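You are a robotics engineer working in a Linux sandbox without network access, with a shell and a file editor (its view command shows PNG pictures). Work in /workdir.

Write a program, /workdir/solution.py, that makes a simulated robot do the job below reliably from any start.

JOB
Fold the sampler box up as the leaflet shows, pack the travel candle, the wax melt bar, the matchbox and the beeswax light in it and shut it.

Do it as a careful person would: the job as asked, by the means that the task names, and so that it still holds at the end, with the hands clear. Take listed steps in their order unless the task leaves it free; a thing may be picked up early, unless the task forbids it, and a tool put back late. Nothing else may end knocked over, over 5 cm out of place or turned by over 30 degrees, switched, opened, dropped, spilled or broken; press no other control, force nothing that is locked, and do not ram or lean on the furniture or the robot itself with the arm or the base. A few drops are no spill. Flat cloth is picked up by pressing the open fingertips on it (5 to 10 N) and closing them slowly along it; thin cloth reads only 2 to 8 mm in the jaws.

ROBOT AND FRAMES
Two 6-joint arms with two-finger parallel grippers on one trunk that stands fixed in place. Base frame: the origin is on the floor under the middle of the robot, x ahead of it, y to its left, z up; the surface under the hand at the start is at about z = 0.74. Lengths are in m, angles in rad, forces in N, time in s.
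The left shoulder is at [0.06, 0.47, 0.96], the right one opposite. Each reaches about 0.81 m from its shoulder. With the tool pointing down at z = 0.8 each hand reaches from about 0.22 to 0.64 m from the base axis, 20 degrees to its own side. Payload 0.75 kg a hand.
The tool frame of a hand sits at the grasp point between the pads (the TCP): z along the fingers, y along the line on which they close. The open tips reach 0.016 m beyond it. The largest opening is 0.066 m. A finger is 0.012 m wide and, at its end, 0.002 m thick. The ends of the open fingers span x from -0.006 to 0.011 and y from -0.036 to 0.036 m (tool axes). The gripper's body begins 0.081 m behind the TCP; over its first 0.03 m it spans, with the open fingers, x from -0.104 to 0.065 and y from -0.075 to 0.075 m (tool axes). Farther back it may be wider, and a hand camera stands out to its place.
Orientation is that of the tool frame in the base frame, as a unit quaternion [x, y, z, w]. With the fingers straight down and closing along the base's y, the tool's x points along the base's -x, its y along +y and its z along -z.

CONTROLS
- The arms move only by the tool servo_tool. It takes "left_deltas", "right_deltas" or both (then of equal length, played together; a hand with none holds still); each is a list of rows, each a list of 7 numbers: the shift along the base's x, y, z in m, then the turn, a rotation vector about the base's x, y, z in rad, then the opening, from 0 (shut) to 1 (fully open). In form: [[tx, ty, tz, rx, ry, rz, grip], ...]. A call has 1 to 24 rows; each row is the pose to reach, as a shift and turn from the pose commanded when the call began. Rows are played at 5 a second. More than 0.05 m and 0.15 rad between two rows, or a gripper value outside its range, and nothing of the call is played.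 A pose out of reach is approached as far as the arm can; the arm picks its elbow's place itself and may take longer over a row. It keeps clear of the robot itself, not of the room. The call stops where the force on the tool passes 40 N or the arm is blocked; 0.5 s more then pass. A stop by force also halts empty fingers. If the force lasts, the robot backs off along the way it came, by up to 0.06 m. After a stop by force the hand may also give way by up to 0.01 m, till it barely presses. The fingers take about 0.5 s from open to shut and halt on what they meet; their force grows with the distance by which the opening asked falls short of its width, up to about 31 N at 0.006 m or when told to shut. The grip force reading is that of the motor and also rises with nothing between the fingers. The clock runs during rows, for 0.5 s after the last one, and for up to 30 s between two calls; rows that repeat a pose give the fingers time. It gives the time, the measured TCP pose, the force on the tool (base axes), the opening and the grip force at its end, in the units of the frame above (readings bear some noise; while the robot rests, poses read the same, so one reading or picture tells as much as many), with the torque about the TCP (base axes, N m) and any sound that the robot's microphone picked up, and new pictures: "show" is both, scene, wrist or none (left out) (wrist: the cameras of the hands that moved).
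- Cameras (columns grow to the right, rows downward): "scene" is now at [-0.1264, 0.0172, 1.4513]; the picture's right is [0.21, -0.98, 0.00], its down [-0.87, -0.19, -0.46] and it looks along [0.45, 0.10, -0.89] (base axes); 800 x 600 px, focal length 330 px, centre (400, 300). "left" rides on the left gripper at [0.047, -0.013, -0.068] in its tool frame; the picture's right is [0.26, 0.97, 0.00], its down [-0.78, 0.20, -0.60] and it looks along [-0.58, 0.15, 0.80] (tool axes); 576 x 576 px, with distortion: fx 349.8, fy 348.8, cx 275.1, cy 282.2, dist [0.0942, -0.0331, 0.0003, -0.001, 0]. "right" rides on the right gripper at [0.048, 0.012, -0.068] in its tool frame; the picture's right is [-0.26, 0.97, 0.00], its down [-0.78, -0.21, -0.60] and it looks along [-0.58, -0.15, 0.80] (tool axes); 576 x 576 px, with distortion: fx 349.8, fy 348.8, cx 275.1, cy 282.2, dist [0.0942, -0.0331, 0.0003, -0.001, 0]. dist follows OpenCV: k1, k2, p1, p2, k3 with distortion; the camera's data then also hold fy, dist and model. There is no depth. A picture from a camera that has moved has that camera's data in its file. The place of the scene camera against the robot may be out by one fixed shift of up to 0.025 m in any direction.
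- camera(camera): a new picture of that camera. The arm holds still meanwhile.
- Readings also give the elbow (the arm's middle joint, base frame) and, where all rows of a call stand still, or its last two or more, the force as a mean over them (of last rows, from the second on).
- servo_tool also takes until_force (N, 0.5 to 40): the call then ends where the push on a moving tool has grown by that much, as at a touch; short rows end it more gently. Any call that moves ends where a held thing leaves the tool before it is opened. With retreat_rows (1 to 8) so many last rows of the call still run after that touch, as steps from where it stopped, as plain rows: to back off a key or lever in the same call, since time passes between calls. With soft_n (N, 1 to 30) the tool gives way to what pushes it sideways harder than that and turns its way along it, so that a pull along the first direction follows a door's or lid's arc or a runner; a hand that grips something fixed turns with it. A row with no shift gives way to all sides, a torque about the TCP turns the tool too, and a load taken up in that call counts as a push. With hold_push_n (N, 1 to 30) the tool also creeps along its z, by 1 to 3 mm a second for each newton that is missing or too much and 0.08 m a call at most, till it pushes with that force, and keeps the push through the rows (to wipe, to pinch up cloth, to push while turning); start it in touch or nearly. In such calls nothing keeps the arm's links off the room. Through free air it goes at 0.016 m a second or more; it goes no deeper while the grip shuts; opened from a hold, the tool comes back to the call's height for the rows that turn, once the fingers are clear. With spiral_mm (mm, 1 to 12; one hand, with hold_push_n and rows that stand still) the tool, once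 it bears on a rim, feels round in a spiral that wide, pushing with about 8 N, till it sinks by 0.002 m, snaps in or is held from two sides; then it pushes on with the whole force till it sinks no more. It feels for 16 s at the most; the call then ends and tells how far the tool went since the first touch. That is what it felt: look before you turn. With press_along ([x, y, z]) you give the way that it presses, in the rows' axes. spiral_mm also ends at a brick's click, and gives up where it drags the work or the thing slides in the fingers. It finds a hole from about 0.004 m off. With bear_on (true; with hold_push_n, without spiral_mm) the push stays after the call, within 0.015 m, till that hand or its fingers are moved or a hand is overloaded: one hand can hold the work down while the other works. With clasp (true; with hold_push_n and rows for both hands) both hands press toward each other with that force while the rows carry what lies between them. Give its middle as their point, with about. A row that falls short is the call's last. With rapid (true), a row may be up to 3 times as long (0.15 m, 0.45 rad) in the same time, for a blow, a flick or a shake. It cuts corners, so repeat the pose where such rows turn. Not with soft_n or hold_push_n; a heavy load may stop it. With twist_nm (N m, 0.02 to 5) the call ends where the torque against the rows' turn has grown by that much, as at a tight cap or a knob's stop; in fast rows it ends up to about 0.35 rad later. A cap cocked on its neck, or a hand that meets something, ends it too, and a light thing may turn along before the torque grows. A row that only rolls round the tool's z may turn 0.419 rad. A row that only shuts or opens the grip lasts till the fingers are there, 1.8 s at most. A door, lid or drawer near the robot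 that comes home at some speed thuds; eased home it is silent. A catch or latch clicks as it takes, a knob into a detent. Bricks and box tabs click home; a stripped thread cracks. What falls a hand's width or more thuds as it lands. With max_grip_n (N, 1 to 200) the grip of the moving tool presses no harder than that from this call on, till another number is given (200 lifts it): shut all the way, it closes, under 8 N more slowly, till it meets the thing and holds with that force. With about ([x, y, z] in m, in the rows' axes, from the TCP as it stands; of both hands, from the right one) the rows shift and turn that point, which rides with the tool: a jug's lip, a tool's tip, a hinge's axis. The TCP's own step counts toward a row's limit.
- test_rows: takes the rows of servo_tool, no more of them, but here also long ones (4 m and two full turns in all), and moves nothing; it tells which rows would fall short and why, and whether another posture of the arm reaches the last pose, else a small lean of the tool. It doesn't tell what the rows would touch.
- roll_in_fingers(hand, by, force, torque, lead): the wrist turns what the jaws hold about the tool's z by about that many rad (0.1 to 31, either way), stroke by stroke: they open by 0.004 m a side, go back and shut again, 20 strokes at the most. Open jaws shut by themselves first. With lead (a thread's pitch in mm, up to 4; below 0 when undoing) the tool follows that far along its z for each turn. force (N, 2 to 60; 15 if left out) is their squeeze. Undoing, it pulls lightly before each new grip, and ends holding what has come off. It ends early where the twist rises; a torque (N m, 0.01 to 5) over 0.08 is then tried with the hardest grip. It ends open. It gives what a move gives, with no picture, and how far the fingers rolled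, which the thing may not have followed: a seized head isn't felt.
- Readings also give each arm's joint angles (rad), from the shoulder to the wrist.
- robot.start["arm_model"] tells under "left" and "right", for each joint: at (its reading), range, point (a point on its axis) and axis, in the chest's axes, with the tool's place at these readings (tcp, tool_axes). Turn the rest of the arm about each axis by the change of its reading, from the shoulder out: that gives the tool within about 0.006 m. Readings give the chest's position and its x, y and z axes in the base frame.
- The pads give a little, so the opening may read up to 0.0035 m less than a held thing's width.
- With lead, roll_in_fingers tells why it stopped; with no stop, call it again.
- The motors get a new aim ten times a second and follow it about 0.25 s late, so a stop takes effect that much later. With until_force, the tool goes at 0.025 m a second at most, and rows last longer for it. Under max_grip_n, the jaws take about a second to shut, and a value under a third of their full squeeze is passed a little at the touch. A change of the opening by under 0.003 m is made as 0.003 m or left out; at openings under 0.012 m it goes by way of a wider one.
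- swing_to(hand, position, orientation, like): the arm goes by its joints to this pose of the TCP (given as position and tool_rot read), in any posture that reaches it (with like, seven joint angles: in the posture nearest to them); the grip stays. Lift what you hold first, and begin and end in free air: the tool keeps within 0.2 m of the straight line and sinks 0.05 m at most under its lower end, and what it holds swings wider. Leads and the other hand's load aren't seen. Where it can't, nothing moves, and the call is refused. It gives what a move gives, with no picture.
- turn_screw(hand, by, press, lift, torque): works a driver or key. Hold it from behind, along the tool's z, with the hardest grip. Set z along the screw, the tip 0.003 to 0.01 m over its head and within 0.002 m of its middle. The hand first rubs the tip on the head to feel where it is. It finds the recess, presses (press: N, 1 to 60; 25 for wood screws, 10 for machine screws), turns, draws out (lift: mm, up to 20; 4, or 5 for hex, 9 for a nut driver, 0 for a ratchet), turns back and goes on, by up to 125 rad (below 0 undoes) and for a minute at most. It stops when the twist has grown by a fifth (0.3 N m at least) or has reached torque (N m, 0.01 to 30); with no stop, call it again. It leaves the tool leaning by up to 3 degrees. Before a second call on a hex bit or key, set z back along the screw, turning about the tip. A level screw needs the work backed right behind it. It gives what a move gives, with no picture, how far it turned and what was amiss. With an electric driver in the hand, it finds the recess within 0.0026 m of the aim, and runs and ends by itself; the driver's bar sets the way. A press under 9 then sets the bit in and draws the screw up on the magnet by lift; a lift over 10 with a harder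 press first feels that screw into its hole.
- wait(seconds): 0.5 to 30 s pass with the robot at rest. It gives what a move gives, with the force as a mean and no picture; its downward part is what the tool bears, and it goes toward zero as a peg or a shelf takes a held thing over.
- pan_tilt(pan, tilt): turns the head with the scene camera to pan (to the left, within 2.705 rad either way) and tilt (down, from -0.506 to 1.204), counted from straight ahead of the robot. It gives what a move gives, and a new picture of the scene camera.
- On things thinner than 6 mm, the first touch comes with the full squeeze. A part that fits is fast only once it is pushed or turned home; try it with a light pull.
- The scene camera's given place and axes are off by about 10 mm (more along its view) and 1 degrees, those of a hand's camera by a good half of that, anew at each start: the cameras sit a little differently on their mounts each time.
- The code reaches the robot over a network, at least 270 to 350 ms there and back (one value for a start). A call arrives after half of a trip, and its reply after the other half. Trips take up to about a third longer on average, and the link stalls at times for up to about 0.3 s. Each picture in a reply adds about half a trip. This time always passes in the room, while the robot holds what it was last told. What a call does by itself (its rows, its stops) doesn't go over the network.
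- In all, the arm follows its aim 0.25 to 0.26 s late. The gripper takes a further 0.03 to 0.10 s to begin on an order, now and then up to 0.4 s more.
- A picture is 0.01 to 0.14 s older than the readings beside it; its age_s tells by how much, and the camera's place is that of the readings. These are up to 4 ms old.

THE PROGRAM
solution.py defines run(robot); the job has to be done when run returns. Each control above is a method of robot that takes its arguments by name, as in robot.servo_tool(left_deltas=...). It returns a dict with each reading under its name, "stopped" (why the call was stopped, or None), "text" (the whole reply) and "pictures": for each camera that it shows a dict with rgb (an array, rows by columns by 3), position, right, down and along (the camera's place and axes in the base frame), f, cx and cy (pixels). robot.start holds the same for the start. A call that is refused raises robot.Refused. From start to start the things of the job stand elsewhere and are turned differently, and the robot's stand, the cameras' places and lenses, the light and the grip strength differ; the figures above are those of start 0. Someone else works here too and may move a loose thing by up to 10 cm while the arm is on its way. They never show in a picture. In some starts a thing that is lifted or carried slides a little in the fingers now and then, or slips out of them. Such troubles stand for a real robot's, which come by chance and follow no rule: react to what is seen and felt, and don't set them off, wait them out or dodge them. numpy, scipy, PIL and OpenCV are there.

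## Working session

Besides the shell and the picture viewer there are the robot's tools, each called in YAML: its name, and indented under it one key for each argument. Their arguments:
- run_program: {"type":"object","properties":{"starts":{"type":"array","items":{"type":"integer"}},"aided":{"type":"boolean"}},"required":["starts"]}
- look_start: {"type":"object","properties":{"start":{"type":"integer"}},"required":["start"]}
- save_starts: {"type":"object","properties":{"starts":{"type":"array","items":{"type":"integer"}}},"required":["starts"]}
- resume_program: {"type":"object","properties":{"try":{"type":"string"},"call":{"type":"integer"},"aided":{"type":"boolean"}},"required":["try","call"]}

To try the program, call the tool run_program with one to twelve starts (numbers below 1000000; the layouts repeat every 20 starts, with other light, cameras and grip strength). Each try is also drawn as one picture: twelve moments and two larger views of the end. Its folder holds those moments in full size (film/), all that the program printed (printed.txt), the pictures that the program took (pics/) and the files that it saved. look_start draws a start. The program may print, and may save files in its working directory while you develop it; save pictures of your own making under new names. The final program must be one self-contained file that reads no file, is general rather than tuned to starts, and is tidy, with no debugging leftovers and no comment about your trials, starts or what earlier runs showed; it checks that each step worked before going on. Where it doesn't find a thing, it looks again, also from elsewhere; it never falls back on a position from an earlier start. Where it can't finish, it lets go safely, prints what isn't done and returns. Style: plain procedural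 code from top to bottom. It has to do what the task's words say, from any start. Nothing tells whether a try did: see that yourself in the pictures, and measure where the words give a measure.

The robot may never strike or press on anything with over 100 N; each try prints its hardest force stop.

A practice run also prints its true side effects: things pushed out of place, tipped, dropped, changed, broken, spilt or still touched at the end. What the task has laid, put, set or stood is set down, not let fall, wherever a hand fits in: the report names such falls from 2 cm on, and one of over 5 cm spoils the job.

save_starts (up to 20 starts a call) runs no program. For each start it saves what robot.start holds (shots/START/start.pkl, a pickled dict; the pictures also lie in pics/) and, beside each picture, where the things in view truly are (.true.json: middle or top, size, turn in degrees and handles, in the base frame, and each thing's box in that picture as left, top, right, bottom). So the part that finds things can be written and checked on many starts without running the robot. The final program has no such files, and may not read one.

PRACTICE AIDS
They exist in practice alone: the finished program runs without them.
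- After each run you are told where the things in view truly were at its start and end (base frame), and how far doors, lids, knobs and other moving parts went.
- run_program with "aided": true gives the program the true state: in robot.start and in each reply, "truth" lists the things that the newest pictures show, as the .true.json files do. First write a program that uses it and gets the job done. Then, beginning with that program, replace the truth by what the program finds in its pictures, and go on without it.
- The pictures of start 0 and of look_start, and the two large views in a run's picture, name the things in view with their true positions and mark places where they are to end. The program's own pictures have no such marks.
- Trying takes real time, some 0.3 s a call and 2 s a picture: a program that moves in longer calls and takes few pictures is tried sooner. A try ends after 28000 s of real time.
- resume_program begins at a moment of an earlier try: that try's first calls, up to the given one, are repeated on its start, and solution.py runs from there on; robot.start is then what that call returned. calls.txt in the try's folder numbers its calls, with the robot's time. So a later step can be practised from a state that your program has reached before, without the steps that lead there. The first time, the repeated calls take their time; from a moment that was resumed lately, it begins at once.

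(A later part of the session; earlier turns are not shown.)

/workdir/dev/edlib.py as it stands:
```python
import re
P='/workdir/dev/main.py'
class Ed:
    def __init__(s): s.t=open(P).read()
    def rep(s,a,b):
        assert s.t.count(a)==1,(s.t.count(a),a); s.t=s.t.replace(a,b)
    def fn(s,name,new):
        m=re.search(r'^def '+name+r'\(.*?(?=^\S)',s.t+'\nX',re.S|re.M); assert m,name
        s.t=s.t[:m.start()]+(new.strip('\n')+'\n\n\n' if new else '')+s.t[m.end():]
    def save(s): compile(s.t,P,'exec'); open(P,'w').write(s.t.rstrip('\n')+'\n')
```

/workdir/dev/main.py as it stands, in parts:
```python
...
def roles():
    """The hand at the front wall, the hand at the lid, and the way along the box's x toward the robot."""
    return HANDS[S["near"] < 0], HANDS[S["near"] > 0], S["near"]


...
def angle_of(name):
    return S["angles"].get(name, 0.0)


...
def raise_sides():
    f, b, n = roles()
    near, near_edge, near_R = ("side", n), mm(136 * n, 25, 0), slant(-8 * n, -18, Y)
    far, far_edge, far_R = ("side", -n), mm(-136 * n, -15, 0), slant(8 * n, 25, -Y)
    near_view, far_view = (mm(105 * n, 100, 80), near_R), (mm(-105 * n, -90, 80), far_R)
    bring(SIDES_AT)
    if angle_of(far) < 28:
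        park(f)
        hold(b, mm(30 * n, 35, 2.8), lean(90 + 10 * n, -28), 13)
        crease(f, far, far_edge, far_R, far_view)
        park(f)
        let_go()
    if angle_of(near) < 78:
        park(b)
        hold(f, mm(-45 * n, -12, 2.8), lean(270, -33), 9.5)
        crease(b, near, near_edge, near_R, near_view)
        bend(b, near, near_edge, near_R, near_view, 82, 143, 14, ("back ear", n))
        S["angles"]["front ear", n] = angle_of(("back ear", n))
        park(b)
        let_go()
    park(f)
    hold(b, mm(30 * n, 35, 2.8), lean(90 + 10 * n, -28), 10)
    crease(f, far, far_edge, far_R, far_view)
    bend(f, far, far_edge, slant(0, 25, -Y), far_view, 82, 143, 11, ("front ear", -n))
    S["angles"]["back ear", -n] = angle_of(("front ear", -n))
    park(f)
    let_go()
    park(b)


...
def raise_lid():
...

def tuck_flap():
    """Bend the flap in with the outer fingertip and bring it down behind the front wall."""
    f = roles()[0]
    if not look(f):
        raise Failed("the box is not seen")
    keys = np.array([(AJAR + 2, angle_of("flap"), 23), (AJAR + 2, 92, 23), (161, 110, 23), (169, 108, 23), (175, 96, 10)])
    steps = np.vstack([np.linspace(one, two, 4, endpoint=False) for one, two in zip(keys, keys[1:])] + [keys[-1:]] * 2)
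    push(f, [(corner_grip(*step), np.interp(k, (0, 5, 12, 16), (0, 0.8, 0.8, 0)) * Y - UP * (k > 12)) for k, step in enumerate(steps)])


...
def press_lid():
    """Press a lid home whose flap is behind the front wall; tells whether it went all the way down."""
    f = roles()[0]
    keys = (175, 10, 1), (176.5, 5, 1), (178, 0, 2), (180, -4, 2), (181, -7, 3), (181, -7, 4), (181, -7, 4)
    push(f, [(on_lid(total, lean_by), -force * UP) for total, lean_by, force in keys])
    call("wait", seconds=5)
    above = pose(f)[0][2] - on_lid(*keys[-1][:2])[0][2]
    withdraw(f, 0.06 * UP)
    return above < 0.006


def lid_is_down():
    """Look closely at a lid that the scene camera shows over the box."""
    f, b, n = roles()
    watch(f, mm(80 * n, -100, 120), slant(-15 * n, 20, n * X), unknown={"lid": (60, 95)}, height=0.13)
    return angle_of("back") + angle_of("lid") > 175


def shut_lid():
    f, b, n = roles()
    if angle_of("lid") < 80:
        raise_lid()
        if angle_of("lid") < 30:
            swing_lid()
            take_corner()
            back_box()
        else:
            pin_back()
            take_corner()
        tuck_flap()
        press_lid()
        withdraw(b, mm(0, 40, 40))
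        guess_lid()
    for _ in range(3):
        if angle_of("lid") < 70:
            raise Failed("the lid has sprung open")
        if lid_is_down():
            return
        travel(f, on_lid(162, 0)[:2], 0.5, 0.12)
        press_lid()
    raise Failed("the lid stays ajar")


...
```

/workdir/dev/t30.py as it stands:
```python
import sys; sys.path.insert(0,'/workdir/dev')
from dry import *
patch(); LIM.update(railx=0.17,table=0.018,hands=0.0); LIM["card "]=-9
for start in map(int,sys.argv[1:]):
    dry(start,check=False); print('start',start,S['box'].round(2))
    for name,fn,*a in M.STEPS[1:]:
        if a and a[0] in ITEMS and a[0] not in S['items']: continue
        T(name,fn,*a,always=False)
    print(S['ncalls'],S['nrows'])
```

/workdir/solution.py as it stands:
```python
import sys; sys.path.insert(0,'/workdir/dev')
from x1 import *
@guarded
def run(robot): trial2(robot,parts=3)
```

```bash
cd /workdir/dev; cat > e1.py <<'E'
from edlib import *
e=Ed()
e.rep('return above < 0.006','return above < 0.007')
e.rep('''    f, b, n = roles()
    if angle_of("lid") < 80:
        raise_lid()''','''    f, b, n = roles()
    pressed_home = False
    if angle_of("lid") < 80:
        raise_lid()''')
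e.rep('''        tuck_flap()
        press_lid()''','''        tuck_flap()
        pressed_home = press_lid()''')
e.rep('if lid_is_down():','if lid_is_down() and pressed_home:')
e.rep('''0.5, 0.12)
        press_lid()''','''0.5, 0.12)
        pressed_home = press_lid()''')
e.save()
E
python e1.py; sed -n '270,470p;512,737p;756,872p' main.py
```

```text
def project(view, points):
    """Pixels of points, for a view with its position p and axes R."""
    local = (np.asarray(points, float) - view["p"]) @ view["R"]
    depth = np.maximum(local[..., 2], 1e-3)
    x, y = local[..., 0] / depth, local[..., 1] / depth
    k1, k2, p1, p2, k3 = view["dist"]
    r2 = np.minimum(x * x + y * y, 1.8)
    gain = 1 + r2 * (k1 + r2 * (k2 + r2 * k3))
    x, y = x * gain + 2 * p1 * x * y + p2 * (r2 + 2 * x * x), y * gain + p1 * (r2 + 2 * y * y) + 2 * p2 * x * y
    return np.stack([x, y], -1) * view["focal"] + view["centre"]


def make_view(picture):
    rgb = cv2.GaussianBlur(picture["rgb"].astype(np.float32), (0, 0), 0.7)
    return dict(rgb=picture["rgb"], light=np.log(rgb.mean(2) + 12), grey=rgb.mean(2),
                p=np.array(picture["position"], float), R=camera_axes(picture),
                focal=np.array([picture["f"], picture.get("fy", picture["f"])]), centre=np.array([picture["cx"], picture["cy"]]),
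                dist=np.array(picture.get("dist", np.zeros(5)), float))


def sample(image, pixels, outside=0.0):
    if not pixels.size:
        return np.zeros(pixels.shape[:-1])
    grid = pixels.reshape(-1, *pixels.shape[-2:]).astype(np.float32)
    return cv2.remap(image, grid, None, cv2.INTER_LINEAR, borderValue=outside).reshape(pixels.shape[:-1])


def normals(view, points, along, outward):
    """Pixels of edge points and the edges' outward normals in the picture."""
    pixels = project(view, points)
    tangent = project(view, points + 5e-4 * along) - pixels
    normal = unit(np.c_[tangent[:, 1], -tangent[:, 0]] + 1e-9)
    away = project(view, points + 5e-4 * outward) - pixels
    return pixels, normal * np.where((normal * away).sum(1) < 0, -1.0, 1.0)[:, None]


def peak(score, offsets, reach):
    """Offset and height of each row's best peak, nearer ones preferred."""
    rows = np.arange(len(score))
    best = np.clip((score * np.exp(-(offsets / (1.3 * reach)) ** 2)).argmax(1), 2, len(offsets) - 3)
    height = score[rows, best]
    weight = np.stack([np.maximum(score[rows, best + k] - 0.5 * height, 0) for k in range(-2, 3)], 1) + 1e-9
    return offsets[best] + 0.5 * (weight @ np.arange(-2, 3)) / weight.sum(1), height


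def finger_outline(width):
    """Points, directions and outward hints along the silhouette of both fingertips, in tool axes."""
    rows = []
    for sign in (1, -1):
        y = width * 500
        for a, b, n in (([7.9, y + 2.1, 16], [13.2, y + 11.95, -9], 14), ([7.9, y, 16], [-2, y, 16], 7),
                        ([-2, y, 16], [-10.3, y + 2.1, -9], 14)):
            a, b = np.array(a) * [1, sign, 1], np.array(b) * [1, sign, 1]
            for point in np.linspace(a, b, n + 2)[1:-1]:
                rows.append(np.r_[point / 1000, unit(b - a), unit(point - [3, sign * (y + 3), 4])])
    rows = np.array(rows)
    return rows[:, :3], rows[:, 3:6], rows[:, 6:]


def fit_mount(view, width):
    """The camera's place on the hand, from the fingertips in its picture (view in tool axes)."""
    points, along, outward = finger_outline(width)

    def moved(x):
        return dict(view, p=view["p"] + x[3:], R=rot(x[:3]) @ view["R"])

    def contrast(pixels, normal, gap):
        inner, outer = sample(view["light"], pixels - gap * normal), sample(view["light"], pixels + gap * normal)
        return np.clip(outer - inner, -0.2, 0.6) * (inner < np.log(110))

    grid = np.stack(np.meshgrid(*[np.arange(-0.018, 0.0181, 0.0012)] * 3), -1).reshape(-1, 3)
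    pixels, normal = normals(view, points, along, outward)
    votes = contrast(project(view, points[None, ::2] - grid[:, None]), normal[::2], 4).sum(1)
    x = np.r_[0, 0, 0, grid[votes.argmax()]]
    for reach in (6, 4, 3, 2):
        pixels, normal = normals(moved(x), points, along, outward)
        offsets = np.arange(-reach - 1, reach + 1.1, 0.5)
        line = pixels[:, None] + normal[:, None] * offsets[:, None]
        offset, height = peak(sample(view["grey"], line + normal[:, None]) - sample(view["grey"], line - normal[:, None]), offsets, reach)
        found, good = pixels + normal * offset[:, None], height > 8
        result = least_squares(lambda x: np.r_[((project(moved(x), points) - found) * normal).sum(1)[good], x[:3] / 0.015],
                               x, loss="soft_l1", f_scale=0.5, x_scale=0.01)
        x = result.x
    agree = (np.abs(result.fun[:-3]) < 0.7).sum() / len(points)
    return (moved(x)["p"], moved(x)["R"]), agree


def block(near, far):
    """Points along the edges of a block between two rectangles, each given as x from, x to, y from, y to and z in mm."""
    ends = [[(x0, y0, z), (x1, y0, z), (x1, y1, z), (x0, y1, z)] for x0, x1, y0, y1, z in (near, far)]
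    return np.linspace(*np.array(ends) / 1000, 10).reshape(-1, 3)


FINGER = [block((-2, 7.9, 0, 2.1, 16), (-26, 22, 5, 28, -50)), block((-24, 24, 4, 25, -44), (-30, 30, 4, 25, -56)),
          block((-30, 30, 4, 25, -56), (-22, 22, 3, 24, -81))]
PALM = [block((-26, 26, -76, 76, -81), (-26, 26, -76, 76, -108)), block((-48, 28, -28, 28, -92), (-48, 28, -28, 28, -200)),
        block((26, 65, -24, 24, -76), (26, 65, -24, 24, -102)), block((-130, -48, -22, 22, -100), (-130, -48, -22, 22, -148))]


def arm_parts(hand, fingers_only=False):
    """Convex pieces that cover an arm, as points in the base frame."""
    q, half = joints(hand), S["reply"][hand + "_width"] / 2
    p, R = true_pose(hand, q)
    parts = [(points + [0, half, 0]) * [1, s, 1] for points in FINGER for s in (1, -1)]
    if S["load"] and S["load"]["hand"] == hand:
        long, wide = 1000 * ITEMS[S["load"]["name"]]["radius"], 500 * S["load"]["width"]
        parts.append(block((-long, long, -wide, wide, -2), (-long, long, -wide, wide, 21)))
    parts = [p + points @ R.T for points in parts + ([] if fingers_only else PALM)]
    shoulder, elbow, wrist = forward(hand, q)[2][[1, 2, 4]]
    cube = block((-40, 40, -40, 40, -40), (-40, 40, -40, 40, 40))
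    return parts + ([] if fingers_only else [np.vstack([cube + a, cube + b]) for a, b in ((shoulder, elbow), (elbow, wrist))])


def flatten(view, image, centre, half, step):
    """A picture as seen from above on the table's plane: rows go along x and columns along y."""
    ticks = np.arange(-half, half + 1) * step
    points = np.stack(np.meshgrid(centre[0] + ticks, centre[1] + ticks, [TABLE], indexing="ij"), -1)[:, :, 0]
    ahead = (points - view["p"]) @ view["R"][:, 2] > 0.6 * np.linalg.norm(points - view["p"], axis=-1)
    pixels = np.where(ahead[..., None], project(view, points), -9).astype(np.float32)
    return cv2.remap(image.astype(np.float32), pixels, None, cv2.INTER_LINEAR)


def mark_arms(view, camera):
    """Note where the robot covers the picture."""
    mask = np.zeros(view["grey"].shape, np.uint8)
    for hand in HANDS:
        for points in arm_parts(hand, hand == camera):
            depth = (points - view["p"]) @ view["R"][:, 2]
            if (depth > 0.006).sum() > 2:
                outline = cv2.convexHull(np.clip(project(view, points[depth > 0.006]), -9000, 9000).astype(np.int32))
                cv2.fillConvexPoly(mask, outline, 1)
                margin = 4 if hand == camera else 3 + 0.008 * view["focal"][0] / max(depth.mean(), 0.08)
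                cv2.polylines(mask, [outline], True, 1, int(2 * margin))
    view["arm"] = mask.astype(np.float32)


def add_tones(view, camera):
    """Note how much redder and bluer than the table each pixel is, and how much brighter than its surroundings."""
    level = np.log(cv2.GaussianBlur(view["rgb"].astype(np.float32), (0, 0), 0.9) + 8)
    red, blue, bright = level[..., 0] - level[..., 1], level[..., 2] - level[..., 1], level.mean(2)
    usable = (view["arm"] < 0.5) & (view["grey"] > 45)
    if camera not in S["table"]:
        flat = flatten(view, np.dstack([red, blue, usable]), (0.46, 0), 120, 0.004)[75:165]
        flat = flat[flat[..., 2] > 0.99]
        warmth = flat[:, 0] - flat[:, 1]
        S["table"][camera] = np.median(flat[warmth < np.percentile(warmth, 10) + 0.1, :2], 0)
    small = cv2.resize(np.dstack([bright * usable, usable]), None, fx=0.125, fy=0.125, interpolation=cv2.INTER_AREA)
    small = cv2.GaussianBlur(small, (0, 0), 0.005 * view["focal"][0] / (view["p"][2] - TABLE))
    around = cv2.resize(small[..., 0] / (small[..., 1] + 1e-4), bright.shape[::-1])
    view.update(red=red - S["table"][camera][0], blue=blue - S["table"][camera][1], bright=bright - around)
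    view["warm"] = view["red"] - view["blue"]


def likeness(view, name):
    """From 1 where a pixel has the colour of a thing to -1 where it has not, and 0 where the picture cannot tell."""
    red, blue, bright = view["red"], view["blue"], view["bright"]
    margin = {
        "box": np.minimum(red - blue - 0.25, -blue - 0.6 * red - 0.03) / 0.08,
        "table": np.minimum(0.075 - np.hypot(red, blue), 0.4 * (0.25 - np.abs(bright + 0.05))) / 0.02,
        "wax melt bar": np.minimum(red - 0.07, blue - 0.14) / 0.06,
        "matchbox": np.minimum(red + 0.5 * np.minimum(blue, 0) - 0.3, 0.12 - blue) / 0.08,
        "travel candle": np.min([bright - 0.15, 2 * (0.28 - np.abs(red - blue)), 2 * (0.16 - blue)], 0) / 0.08,
        "bare tin": np.minimum(red - blue - 0.045, 0.24 - np.abs(red) - np.abs(blue)) / 0.025,
        "beeswax light": (-blue - 0.43 - np.maximum(0, -0.3 * bright)) / 0.06,
    }[name]
    return np.clip(margin, -1, 1) * (view["arm"] < 0.5) * (view["grey"] > 28)


def corrected(view, x):
    """A view turned about its tool and shifted."""
    pivot, R = view.get("tcp", view["p"]), rot(x[:3])
    return dict(view, p=pivot + x[3:6] + R @ (view["p"] - pivot), R=R @ view["R"])


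def hand_view(hand):
    """A picture of a hand's camera, placed by the calibrated mount and pose."""
    view = make_view(call("camera", camera=hand)["pictures"][hand])
    given_p, given_R = S["given"][hand]
    if hand not in S["mount"]:
        mount, agree = fit_mount(dict(view, p=given_p, R=given_R), S["reply"][hand + "_width"])
        if agree < 0.8:
            raise Failed(f"the {hand} camera does not show the fingertips clearly")
        S["mount"][hand] = mount
    R = view["R"] @ given_R.T
    p, R = true_pose(hand, inverse(hand, joints(hand), view["p"] - R @ given_p, R)[0])
    view.update(p=p + R @ S["mount"][hand][0], R=R @ S["mount"][hand][1], tcp=p)
    mark_arms(view, hand)
    add_tones(view, hand)
    return view


def scene_view():
    view = corrected(make_view(call("camera", camera="scene")["pictures"]["scene"]), S["scene"])
    mark_arms(view, "scene")
    add_tones(view, "scene")
    return view


# ---------------------------------------------------------------- the box

def make_edges():
    """Points along all panel edges: panel, the panel whose hinge the edge is (or -1), place, direction."""
    slots = [np.array([(s * 29.3, -78.2), (s * 29.3, -73.6), (s * 66.1, -73.6), (s * 66.1, -78.2)][::s]) / 1000 for s in (1, -1)]
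    rows = []
    for index, name in enumerate(NAMES):
        hinges = [k for k, other in enumerate(NAMES) if k and (other == name or PANELS[other]["parent"] == name)]
        for outline in [PANELS[name]["outline"]] + (slots if name == "bottom" else []):
            for a, b in zip(outline, np.roll(outline, -1, 0)):
                n = max(1, int(np.linalg.norm(b - a) / 0.003))
                for k in range(n):
                    point = a + (b - a) * (k + 0.5) / n
                    on = [h for h in hinges if abs(np.cross(PANELS[NAMES[h]]["axis"], np.r_[point, 0] - PANELS[NAMES[h]]["point"])[2]) < 2e-4]
                    rows.append((index, on[0] if on else -1, *point, CARD / 2, *unit(b - a), 0))
    rows = np.array(rows)
    return rows[:, 0].astype(int), rows[:, 1].astype(int), rows[:, 2:5], rows[:, 5:8]


EDGES = make_edges()


def box_frame():
    x, y, yaw = S["box"]
    return np.array([x, y, TABLE]), rot([0, 0, yaw])


def fold(angles):
    """Rotation and shift of every panel from the flat blank into the base frame."""
    origin, axes = box_frame()
    frames = {None: (axes, origin)}
    for name, panel in PANELS.items():
        R, t = frames[panel["parent"]]
        step = rot(panel["axis"] * np.radians(angles.get(name, 0.0)))
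        frames[name] = (R @ step, t + R @ (panel["point"] - step @ panel["point"]))
    return np.array([frames[name][0] for name in NAMES]), np.array([frames[name][1] for name in NAMES])


def hidden(eye, points, own, frames):
    """Which points lie behind another panel."""
    covered = np.zeros(len(points), bool)
    for index, name in enumerate(NAMES):
        a, b = (eye - frames[1][index]) @ frames[0][index], (points - frames[1][index]) @ frames[0][index]
        face = CARD if a[2] > CARD / 2 else 0.0
        k = (face - a[2]) / (b[:, 2] - a[2] + 1e-12)
        hit = a[:2] + k[:, None] * (b[:, :2] - a[:2])
        outline = cv2.convexHull(PANELS[name]["outline"].astype(np.float32))[:, 0]
        sides = unit(np.roll(outline, -1, 0) - outline)
        depth = (sides[:, 0] * (hit[:, 1:] - outline[:, 1]) - sides[:, 1] * (hit[:, :1] - outline[:, 0])).min(1)
        covered |= (own != index) & (k > 0) & (np.abs(b[:, 2] - face) > 0.001) & (k < 1) & (depth > -0.001)
    return covered


def visible_edges(view, angles, panels=None):
    """The edges that a view should show. The fluted cut faces, which run along y in the blank, count as dark lines."""
    panel, hinge, flat, along = [part if panels is None else part[np.isin(EDGES[0], panels)] for part in EDGES]
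    frames = fold(angles)
    outward = np.cross(along, UP)
    sight = np.einsum("nij,ni->nj", frames[0][panel], view["p"] - frames[1][panel]) - flat
    distance, face = np.linalg.norm(sight, axis=1), np.sign(sight[:, 2])
    bend = np.where(hinge < 0, 0.0, np.array([angles.get(name, 0.0) for name in NAMES])[hinge])
    width = (hinge < 0) * (sight * outward).sum(1) / distance ** 2 * CARD * view["focal"][0]
    cut, fluted, broad = width > 0.8, np.abs(along[:, 1]) > 0.6, np.abs(sight[:, 2]) > 0.1 * distance
    line = cut & fluted & (width > 2.5)
    inset = np.where(face > 0, np.tan(np.radians(np.clip(bend, 0, 110)) / 2), 0)
    depth = np.where(line, 0, np.where(cut & ~fluted, -face, face))
    flat = flat + (UP * depth[:, None] - outward * inset[:, None]) * CARD / 2
    outward = np.where(cut[:, None], -face[:, None] * UP, outward)
    points, along, outward = [np.einsum("nij,nj->ni", frames[0][panel], part) for part in (flat, along, outward)]
    points = points + frames[1][panel]
    pixels, normal = normals(view, points, along, outward)
    keep = ((hinge < 0) | (bend > 25)) & (broad | cut) & np.all((pixels > 4) & (pixels < np.array(view["grey"].shape[::-1]) - 5), 1)
    keep &= ((points - view["p"]) @ view["R"][:, 2] > 0.02) & (sample(view["arm"], pixels, 1.0) < 0.5)
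    keep[keep] = ~hidden(view["p"], points[keep], panel[keep], frames)
    edges = dict(panel=panel, flat=flat, pixel=pixels, normal=normal, crease=hinge >= 0, dark=cut & fluted, line=line * width)
    return {key: value[keep] for key, value in edges.items()}


def edge_score(view, edges, offsets):
    """How much the picture looks like each edge, at some offsets across it."""
    normal, width = edges["normal"][:, None], edges["line"][:, None, None]
    pixels = edges["pixel"][:, None] + normal * offsets[:, None]
    step = sample(view["light"], pixels - normal, 4.5) - sample(view["light"], pixels + normal, 4.5)
    warm = sample(view["warm"], pixels - 2 * normal)
    score = np.where(edges["dark"][:, None], step, np.abs(step)) + 1.35 * np.maximum(warm - sample(view["warm"], pixels + 2 * normal), 0)
    run = normal[..., ::-1] * [1, -1] * width
    middle, *sides = [np.mean([sample(view["light"], pixels + across * normal + k * run, 4.5) for k in (-0.6, -0.3, 0, 0.3, 0.6)], 0)
                      for across in (0, 0.5 * width + 1, -0.5 * width - 1)]
    ridge = 0.7 * np.minimum(*sides) + 0.3 * np.maximum(*sides) - middle
    score = np.where(width[..., 0] > 0, ridge * (sample(view["warm"], pixels) > 0.12), score * (warm > 0.18))
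    return score * (sample(view["arm"], pixels + normal, 1.0) < 0.5)


# How far a view may be out before and after its camera is set right: turns about x, y and z, then shifts along them.
LOOSE, TIGHT = (0.06, 0.06, 0.08, 0.025, 0.025, 0.012), (0.01, 0.01, 0.04, 0.01, 0.01, 0.004)


def fit_box(view, known, free, start, slack, reaches, panels=None):
    """Fit the view's pose and some hinge angles (free gives how far each may be out) to the card's edges.

    Returns the view's correction (turn about the tool, shift), the angles, each panel's edge points (found, expected) and a merit."""
    prior = np.r_[slack, list(free.values())]
    floor = np.r_[[-np.inf] * 6, [-known.get(name, 0.0) - 60 * (name in EARS) for name in free]]

    def unpack(x):
        return corrected(view, x), {**known, **{name: known.get(name, 0.0) + change for name, change in zip(free, x[6:])}}

    x = np.maximum(np.r_[start[:6], np.zeros(len(free))], floor)
    for reach in reaches:
        edges = visible_edges(*unpack(x), panels)
        panel, normal = edges["panel"], edges["normal"]
        if len(panel) < 12:
            return x, dict(known), np.zeros((len(NAMES), 2)), -np.inf
        offsets = np.arange(-reach - 1, reach + 1.1, 0.5)
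        offset, height = peak(edge_score(view, edges, offsets), offsets, reach)
        found = edges["pixel"] + normal * offset[:, None]
        weight = np.clip((height - 0.05) / 0.15, 0, 1) * np.where(edges["crease"], 0.4, 1.0)

        def misfit(x):
            moved, angles = unpack(x)
            R, t = fold(angles)
            return ((project(moved, np.einsum("nij,nj->ni", R[panel], edges["flat"]) + t[panel]) - found) * normal).sum(1)

        error = misfit(x)
        slopes = np.stack([(misfit(x + d) - error) / 0.01 for d in np.diag(prior) * 0.01], 1)
        for _ in range(4):
            w, jac = weight / (1 + (error / (0.3 * reach)) ** 2) / (0.6 * reach) ** 2, slopes.copy()
            for _ in range(4):
                step = np.linalg.solve(jac.T @ (jac * w[:, None]) + np.eye(len(x)), jac.T @ (w * error) + x / prior)
                jac[:, (x <= floor + 0.2) & (x - prior * step < floor)] = 0
            x = np.maximum(x - prior * step, floor)
            error = misfit(x)
    hit = (weight > 0) & (np.abs(error) < 1.2 + 0.15 * edges["line"])
    counts = np.stack([np.bincount(panel, use * np.where(edges["crease"], 0.3, 1.0), len(NAMES)) for use in (hit, hit | ~edges["crease"])], 1)
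    return x, unpack(x)[1], counts, counts.sum(0) @ [1.5, -0.5] - 0.25 * ((x / prior)[6:] ** 2).sum()


def family(names):
    """Indices of these panels and of all that hang on them."""
    found = []
    for index, name in enumerate(NAMES):
        if name in names or (index and NAMES.index(PANELS[name]["parent"]) in found):
            found.append(index)
    return found


def prism(outline, bottom, top):
    return np.array([(*point, z) for point in outline for z in (bottom, top)])


def panel_corners(angles):
    return [prism(PANELS[name]["outline"], 0, CARD) @ R.T + t for name, R, t in zip(NAMES, *fold(angles))]


def agreement(view, card, angles, panels):
    """How well some panels explain the picture: their edges, and the card's colour in their silhouette."""
    edges = visible_edges(view, angles, panels)
    found = np.clip((edge_score(view, edges, np.arange(-2.0, 2.1)).max(1, initial=0) - 0.05) / 0.15, 0, 1)
    covered = np.zeros(card.shape, np.uint8)
    for corners in panel_corners(angles):
        if ((corners - view["p"]) @ view["R"][:, 2]).min() > 0.02:
            cv2.fillConvexPoly(covered, cv2.convexHull(np.round(4 * project(view, corners) - 6).astype(np.int32)), 1, shift=4)
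    return ((found - 0.3) * np.where(edges["crease"], 0.4, 1.0)).sum() + 0.15 * card[covered > 0].sum()


def scan_angles(view, angles, unknown):
    """The angles of some hinges, each within a range, that explain the picture best."""
    card = cv2.resize(likeness(view, "box").astype(np.float32), None, fx=0.25, fy=0.25, interpolation=cv2.INTER_AREA)
    angles = dict(angles)
    for root in [name for name in unknown if PANELS[name]["parent"] not in unknown]:
        chain = [name for name in unknown if NAMES.index(name) in family([root])]

        def vote(trial):
            return agreement(view, card, {**angles, **dict(zip(chain, trial))}, family(chain))

        step = (2.0, 5.0, 9.0)[len(chain) - 1]
        trials = sorted(product(*[np.arange(unknown[name][0], unknown[name][1] + 0.1, step) for name in chain]), key=vote)[-4:]
        while step > 2:
            step /= 2
            trials = [max(trial + step * np.array(list(product((-1, 0, 1), repeat=len(chain)))), key=vote) for trial in trials]
        angles.update(zip(chain, max(trials, key=vote)))
    return angles


def share_found(counts):
    return counts[:, 0].sum() / max(counts[:, 1].sum(), 30)


def merit(fit):
    return fit[3]


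def best_fit(view, angles, loose, first, panels=None):
    """The best of several fits that begin at different places."""
    if first:
        return fit_box(view, angles, {}, np.zeros(6), LOOSE, (40, 30, 30, 22, 22, 15, 10, 6, 4, 3, 2))
    fits = {}
    for dx, dy in product((0, -0.01, 0.01), repeat=2):
        x = fit_box(view, angles, {}, np.r_[0, 0, 0, dx, dy, 0], TIGHT, (24, 16, 10, 6), panels)[0]
        if all(np.linalg.norm(x[3:] - other) > 0.001 for other in fits):
            fits[tuple(x[3:])] = fit = fit_box(view, angles, loose, x, TIGHT, (8, 5, 3, 2), panels)
            if share_found(fit[2]) > 0.96:
                break
    return max(fits.values(), key=merit)


def read_box(hand, view, unknown=None, first=False):
    """Correct the box's place and angles and the hand's pose from a view; tells whether it shows them well enough.

    Unknown gives the range to search for hinges that may stand anywhere; the others that have been bent are roughly known."""
    unknown = unknown or {}
    bent = [name for name, angle in S["angles"].items() if abs(angle) > 3 and not (S["locked"] and name in LOCKED)]
    loose = {name: 8.0 if name in unknown else 1.5 for name in NAMES if name in unknown or name in bent}
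    fits = [best_fit(view, S["angles"], loose, first)]
    if unknown and share_found(fits[0][2]) < 0.96:
        x, angles = best_fit(view, S["angles"], loose, first, np.setdiff1d(range(len(NAMES)), family(unknown)))[:2]
        for guess in (corrected(view, x), view):
            fits.append(best_fit(view, scan_angles(guess, angles, unknown), loose, first))
            if share_found(max(fits, key=merit)[2]) > 0.88:
                break
    x, angles, counts, _ = max(fits, key=merit)
    roots = [name for name in unknown if PANELS[name]["parent"] not in unknown]
    if share_found(counts) < (0.8 if first else 0.6) or any(counts[family([name]), 0].sum() < 8 for name in roots):
        return False
    twist, move_by = x[:3] * [1, 1, 0], x[3:6] * UP
    S["box"] = np.r_[view["tcp"][:2] + rot(-x[2] * UP)[:2, :2] @ (S["box"][:2] - view["tcp"][:2] - x[3:5]), S["box"][2] - x[2]]
    S["angles"], S["shift"][hand], S["twist"][hand] = angles, S["shift"][hand] + move_by, rot(twist) @ S["twist"][hand]
    return True
def shadow(view, parts, place):
    """Where convex parts, standing at a place (x, y, turn), hide the table's plane from a camera."""
    outlines = []
    for part in parts:
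        points = part @ rot(place[2] * UP).T + [*place[:2], TABLE] - view["p"]
        outlines.append((view["p"] + points * ((TABLE - view["p"][2]) / np.minimum(points[:, 2:], -0.02)))[:, :2])
    return outlines


def paint(outlines, centre, half, step):
    image = np.zeros((2 * half + 1,) * 2, np.uint8)
    for outline in outlines:
        corners = np.round(16 * ((outline - centre[:2]) / step + half)).astype(np.int32)[:, ::-1]
        cv2.fillConvexPoly(image, cv2.convexHull(np.ascontiguousarray(corners)), 1, shift=4)
    return image


def locate(view, name, parts, guess, reach, turns, step):
    """The place near a guess at which a shape matches a colour best, and how well (1 at most)."""
    size = int(max(np.abs(outline - guess[:2]).max() for a in turns for outline in shadow(view, parts, guess + a * UP)) / step) + 7
    margin = int(reach / step)
    flat, best = flatten(view, likeness(view, name), guess, size + margin, step), (-1.0, guess)
    for angle in turns:
        inside = paint(shadow(view, parts, guess + angle * UP), guess, size, step)
        border = cv2.dilate(inside, np.ones((3, 3)), iterations=5) - inside
        votes = cv2.matchTemplate(flat, (0.6 * inside / inside.sum() - 0.4 * border / border.sum()).astype(np.float32), cv2.TM_CCORR)
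        at = np.unravel_index(votes.argmax(), votes.shape)
        best = max(best, (votes[at], guess + np.r_[(np.array(at) - margin) * step, angle]), key=lambda entry: entry[0])
    return best[1], best[0]


def find_item(view, name, guess, reach):
    """An item's place and turn in a picture, or None. A candle that has fallen may show its bare tin."""
    period, looks, found = ITEMS[name]["period"], {name: ITEMS[name]["shape"]}, []
    if name == "travel candle" and name in S["fallen"]:
        looks["bare tin"] = prism(ring(16, 0.026), 0.021, 0.021)
    for colour, shape in looks.items():
        place = locate(view, colour, [shape], guess, reach, np.radians(np.arange(0, period, 30)), 0.003)[0]
        for turns in (np.arange(0, period, 12), np.arange(-9, 10, 3) if period > 1 else [0]):
            place, score = locate(view, colour, [shape], place, 0.012, np.radians(turns), 0.0012)
        found.append((score, place))
    score, place = max(found, key=lambda entry: entry[0])
    return place if score > 0.5 else None


def box_parts():
    """The panels as they are folded, in the box frame."""
    origin, axes = box_frame()
    return [(corners - origin) @ axes for corners in panel_corners(S["angles"])]


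def find_box(view, guess, reach, turn_by):
    """The box's place and turn in a picture, and how well it matches."""
    parts = box_parts()
    place = locate(view, "box", parts, guess, reach, np.radians(np.arange(-turn_by, turn_by + 1, 4)), 0.006)[0]
    return locate(view, "box", parts, place, 0.02, np.radians(np.arange(-3, 3.1, 1)), 0.0025)


def look(hand, unknown=None, first=False):
    """Read the box with a hand's camera, searching the picture where it is not as expected; tells whether it was seen."""
    view, before = hand_view(hand), S["box"]
    if read_box(hand, view, unknown, first):
        return True
    S["box"] = find_box(view, before, 0.12, 16)[0]
    if read_box(hand, view, unknown, first):
        return True
    S["box"] = before
    return False


def calibrate(sights):
    """Find the joints' offsets and the blank's place from tool poses (box frame) that the cameras showed at some joint readings."""
    def misfit(x):
        S["box"], S["offset"] = x[:3], dict(zip(HANDS, x[3:].reshape(2, 6)))
        origin, axes = box_frame()
        errors = [S["offset"][hand] / (0.03, 0.015, 0.025, 0.06, 0.04, 0.03) for hand in HANDS]
        errors += [(true_pose(hand, arm["at"])[0] - arm["tcp"]) / 0.005 for hand, arm in S["arm"].items()]
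        for hand, q, p, R in sights:
            p1, R1 = true_pose(hand, q)
            errors += [rotvec(R1 @ (axes @ R).T) / 0.007, (p1 - origin - axes @ p) / 0.0015]
        return np.concatenate(errors)

    S["shift"], S["twist"] = dict.fromkeys(HANDS, np.zeros(3)), dict.fromkeys(HANDS, np.eye(3))
    misfit(least_squares(misfit, np.r_[S["box"], np.zeros(12)], loss="soft_l1", f_scale=1.5, x_scale=0.01).x)


# Maps of the table have square cells about a point ahead of the robot.
MAP_CENTRE, MAP_HALF, MAP_STEP = np.array([0.5, 0.0]), 170, 0.004


def on_map(layer, points):
    cells = np.clip(np.round((np.asarray(points)[..., :2] - MAP_CENTRE) / MAP_STEP).astype(int) + MAP_HALF, 0, 2 * MAP_HALF)
    return layer[cells[..., 0], cells[..., 1]]


def footprint(parts, places):
    """A map of what convex parts cover at some places."""
    return paint([(part @ rot(place[2] * UP).T)[:, :2] + place[:2] for place in places for part in parts], MAP_CENTRE, MAP_HALF, MAP_STEP)


def clearance(blocked):
    """A map of the distance to the nearest blocked cell."""
    return MAP_STEP * cv2.distanceTransform((blocked == 0).astype(np.uint8), cv2.DIST_L2, 5)


def map_room(view):
    """A map of the distance to the table's edges and to everything on it that has no part in the job."""
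    ours = footprint(box_parts(), [S["box"]])
    for name, place in S["items"].items():
        ours |= footprint([ring(12, ITEMS[name]["radius"] + 0.012) @ np.eye(2, 3)], [place])
    bare = (flatten(view, likeness(view, "table"), MAP_CENTRE, MAP_HALF, MAP_STEP) > 0).astype(np.uint8)
    bare = cv2.morphologyEx(bare | cv2.dilate(ours, np.ones((5, 5))), cv2.MORPH_CLOSE, np.ones((3, 3)))
    return clearance(1 - bare)


# ---------------------------------------------------------------- moves in the box frame
```

```bash
cd /workdir/dev; ls -la main*.py; wc -l main.py; timeout 300 python t64.py 2>&1 | tail -15
```

```text
-rw-r--r-- 1 agent agent 89942 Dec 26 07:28 main.py
-rw-r--r-- 1 agent agent 84585 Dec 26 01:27 main_twohand.py
-rw-r--r-- 1 agent agent 78737 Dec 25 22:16 main_v1.py
-rw-r--r-- 1 agent agent 89274 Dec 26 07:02 main_v10.py
-rw-r--r-- 1 agent agent 81124 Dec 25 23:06 main_v2.py
-rw-r--r-- 1 agent agent 82777 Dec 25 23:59 main_v3.py
-rw-r--r-- 1 agent agent 83160 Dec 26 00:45 main_v4.py
-rw-r--r-- 1 agent agent 84453 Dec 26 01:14 main_v5.py
-rw-r--r-- 1 agent agent 86125 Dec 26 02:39 main_v6.py
-rw-r--r-- 1 agent agent 86360 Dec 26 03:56 main_v7.py
-rw-r--r-- 1 agent agent 88871 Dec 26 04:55 main_v8.py
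-rw-r--r-- 1 agent agent 89036 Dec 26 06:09 main_v9.py
1941 main.py
2 0.45 39 [((0.008, 'flap'), 'cam'), ((0.039, ('wing', 1)), 'finger')]
28 62 0.0 table 0.044 (0.06, 'finger/forearm')
41 81 0.0 table 0.067 (0.06, 'finger/forearm')
52 94 0.0 table 0.083 (0.06, 'finger/forearm')
128 94 0.0 table 0.098 (0.06, 'finger/forearm')
156 94 0.0 table 0.076 (0.06, 'finger/forearm')
shut | card r=-1(flap 6/24 push:1757) hands=45(rail/d405 4/5 push:1001)
1 0.05 39 [((0.008, 'flap'), 'cam'), ((0.038, ('wing', -1)), 'finger')]
1 0.45 39 [((0.008, 'flap'), 'cam'), ((0.039, ('wing', -1)), 'finger')]
28 62 0.0 table 0.044 (0.06, 'finger/forearm')
41 81 0.0 table 0.067 (0.06, 'finger/forearm')
52 94 0.0 table 0.083 (0.06, 'finger/forearm')
128 94 0.0 table 0.098 (0.06, 'finger/forearm')
156 94 0.0 table 0.076 (0.06, 'finger/forearm')
shut | card l=-1(flap 6/24 push:1757) hands=45(d405/rail 4/5 push:1001)
```

```bash
cd /workdir/dev; timeout 400 python t30.py 2 1 2>&1 | tail -30
```

```text
start 2 [ 0.41  0.   -3.04]
raising the sides | plimt l=8(j1 push:1034)
folding in the front ears | plimt l=0(j5 push:1076)
folding in the back ears | plimt r=0(j5 push:1076)
rolling the front wall | plimt l=10(j1 push:1160)
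folding the lid's wings and flap | plimt l=10(j1 push:1041) plimt r=10(j1 push:1034)
packing the wax melt bar | plimt r=9(j1 set_down:1405)
packing the matchbox | pitch r=11(set_down:1405) plimt r=2(j1 pick:1383) reach r=11(travel:1369)
packing the travel candle | plimt r=9(j1 travel:1269)
packing the beeswax light | plimt l=8(j1 set_down:1405)
shutting the lid | plimt r=3(j4 push:1237)
386 3069
start 1 [ 0.48 -0.07  0.51]
raising the sides | plimt l=11(j1 push:981) plimt r=7(j1 push:1034)
folding in the front ears | plimt r=0(j5 push:1076)
folding in the back ears | plimt l=0(j5 push:1076)
rolling the front wall | plimt r=10(j1 push:1160)
folding the lid's wings and flap | plimt l=10(j1 push:1034) plimt r=10(j1 push:1041)
packing the wax melt bar | plimt r=9(j1 set_down:1405)
packing the matchbox | plimt r=4(j1 set_down:1405)
packing the travel candle | plimt r=9(j1 travel:966)
packing the beeswax light | plimt l=8(j1 set_down:1405)
shutting the lid | plimt l=3(j4 push:1237)
375 2941
```

```bash
cd /workdir; cp dev/main.py dev/main_v11.py; cp dev/main.py solution.py; python -c "import solution; print('ok')"
```

```text
ok
```

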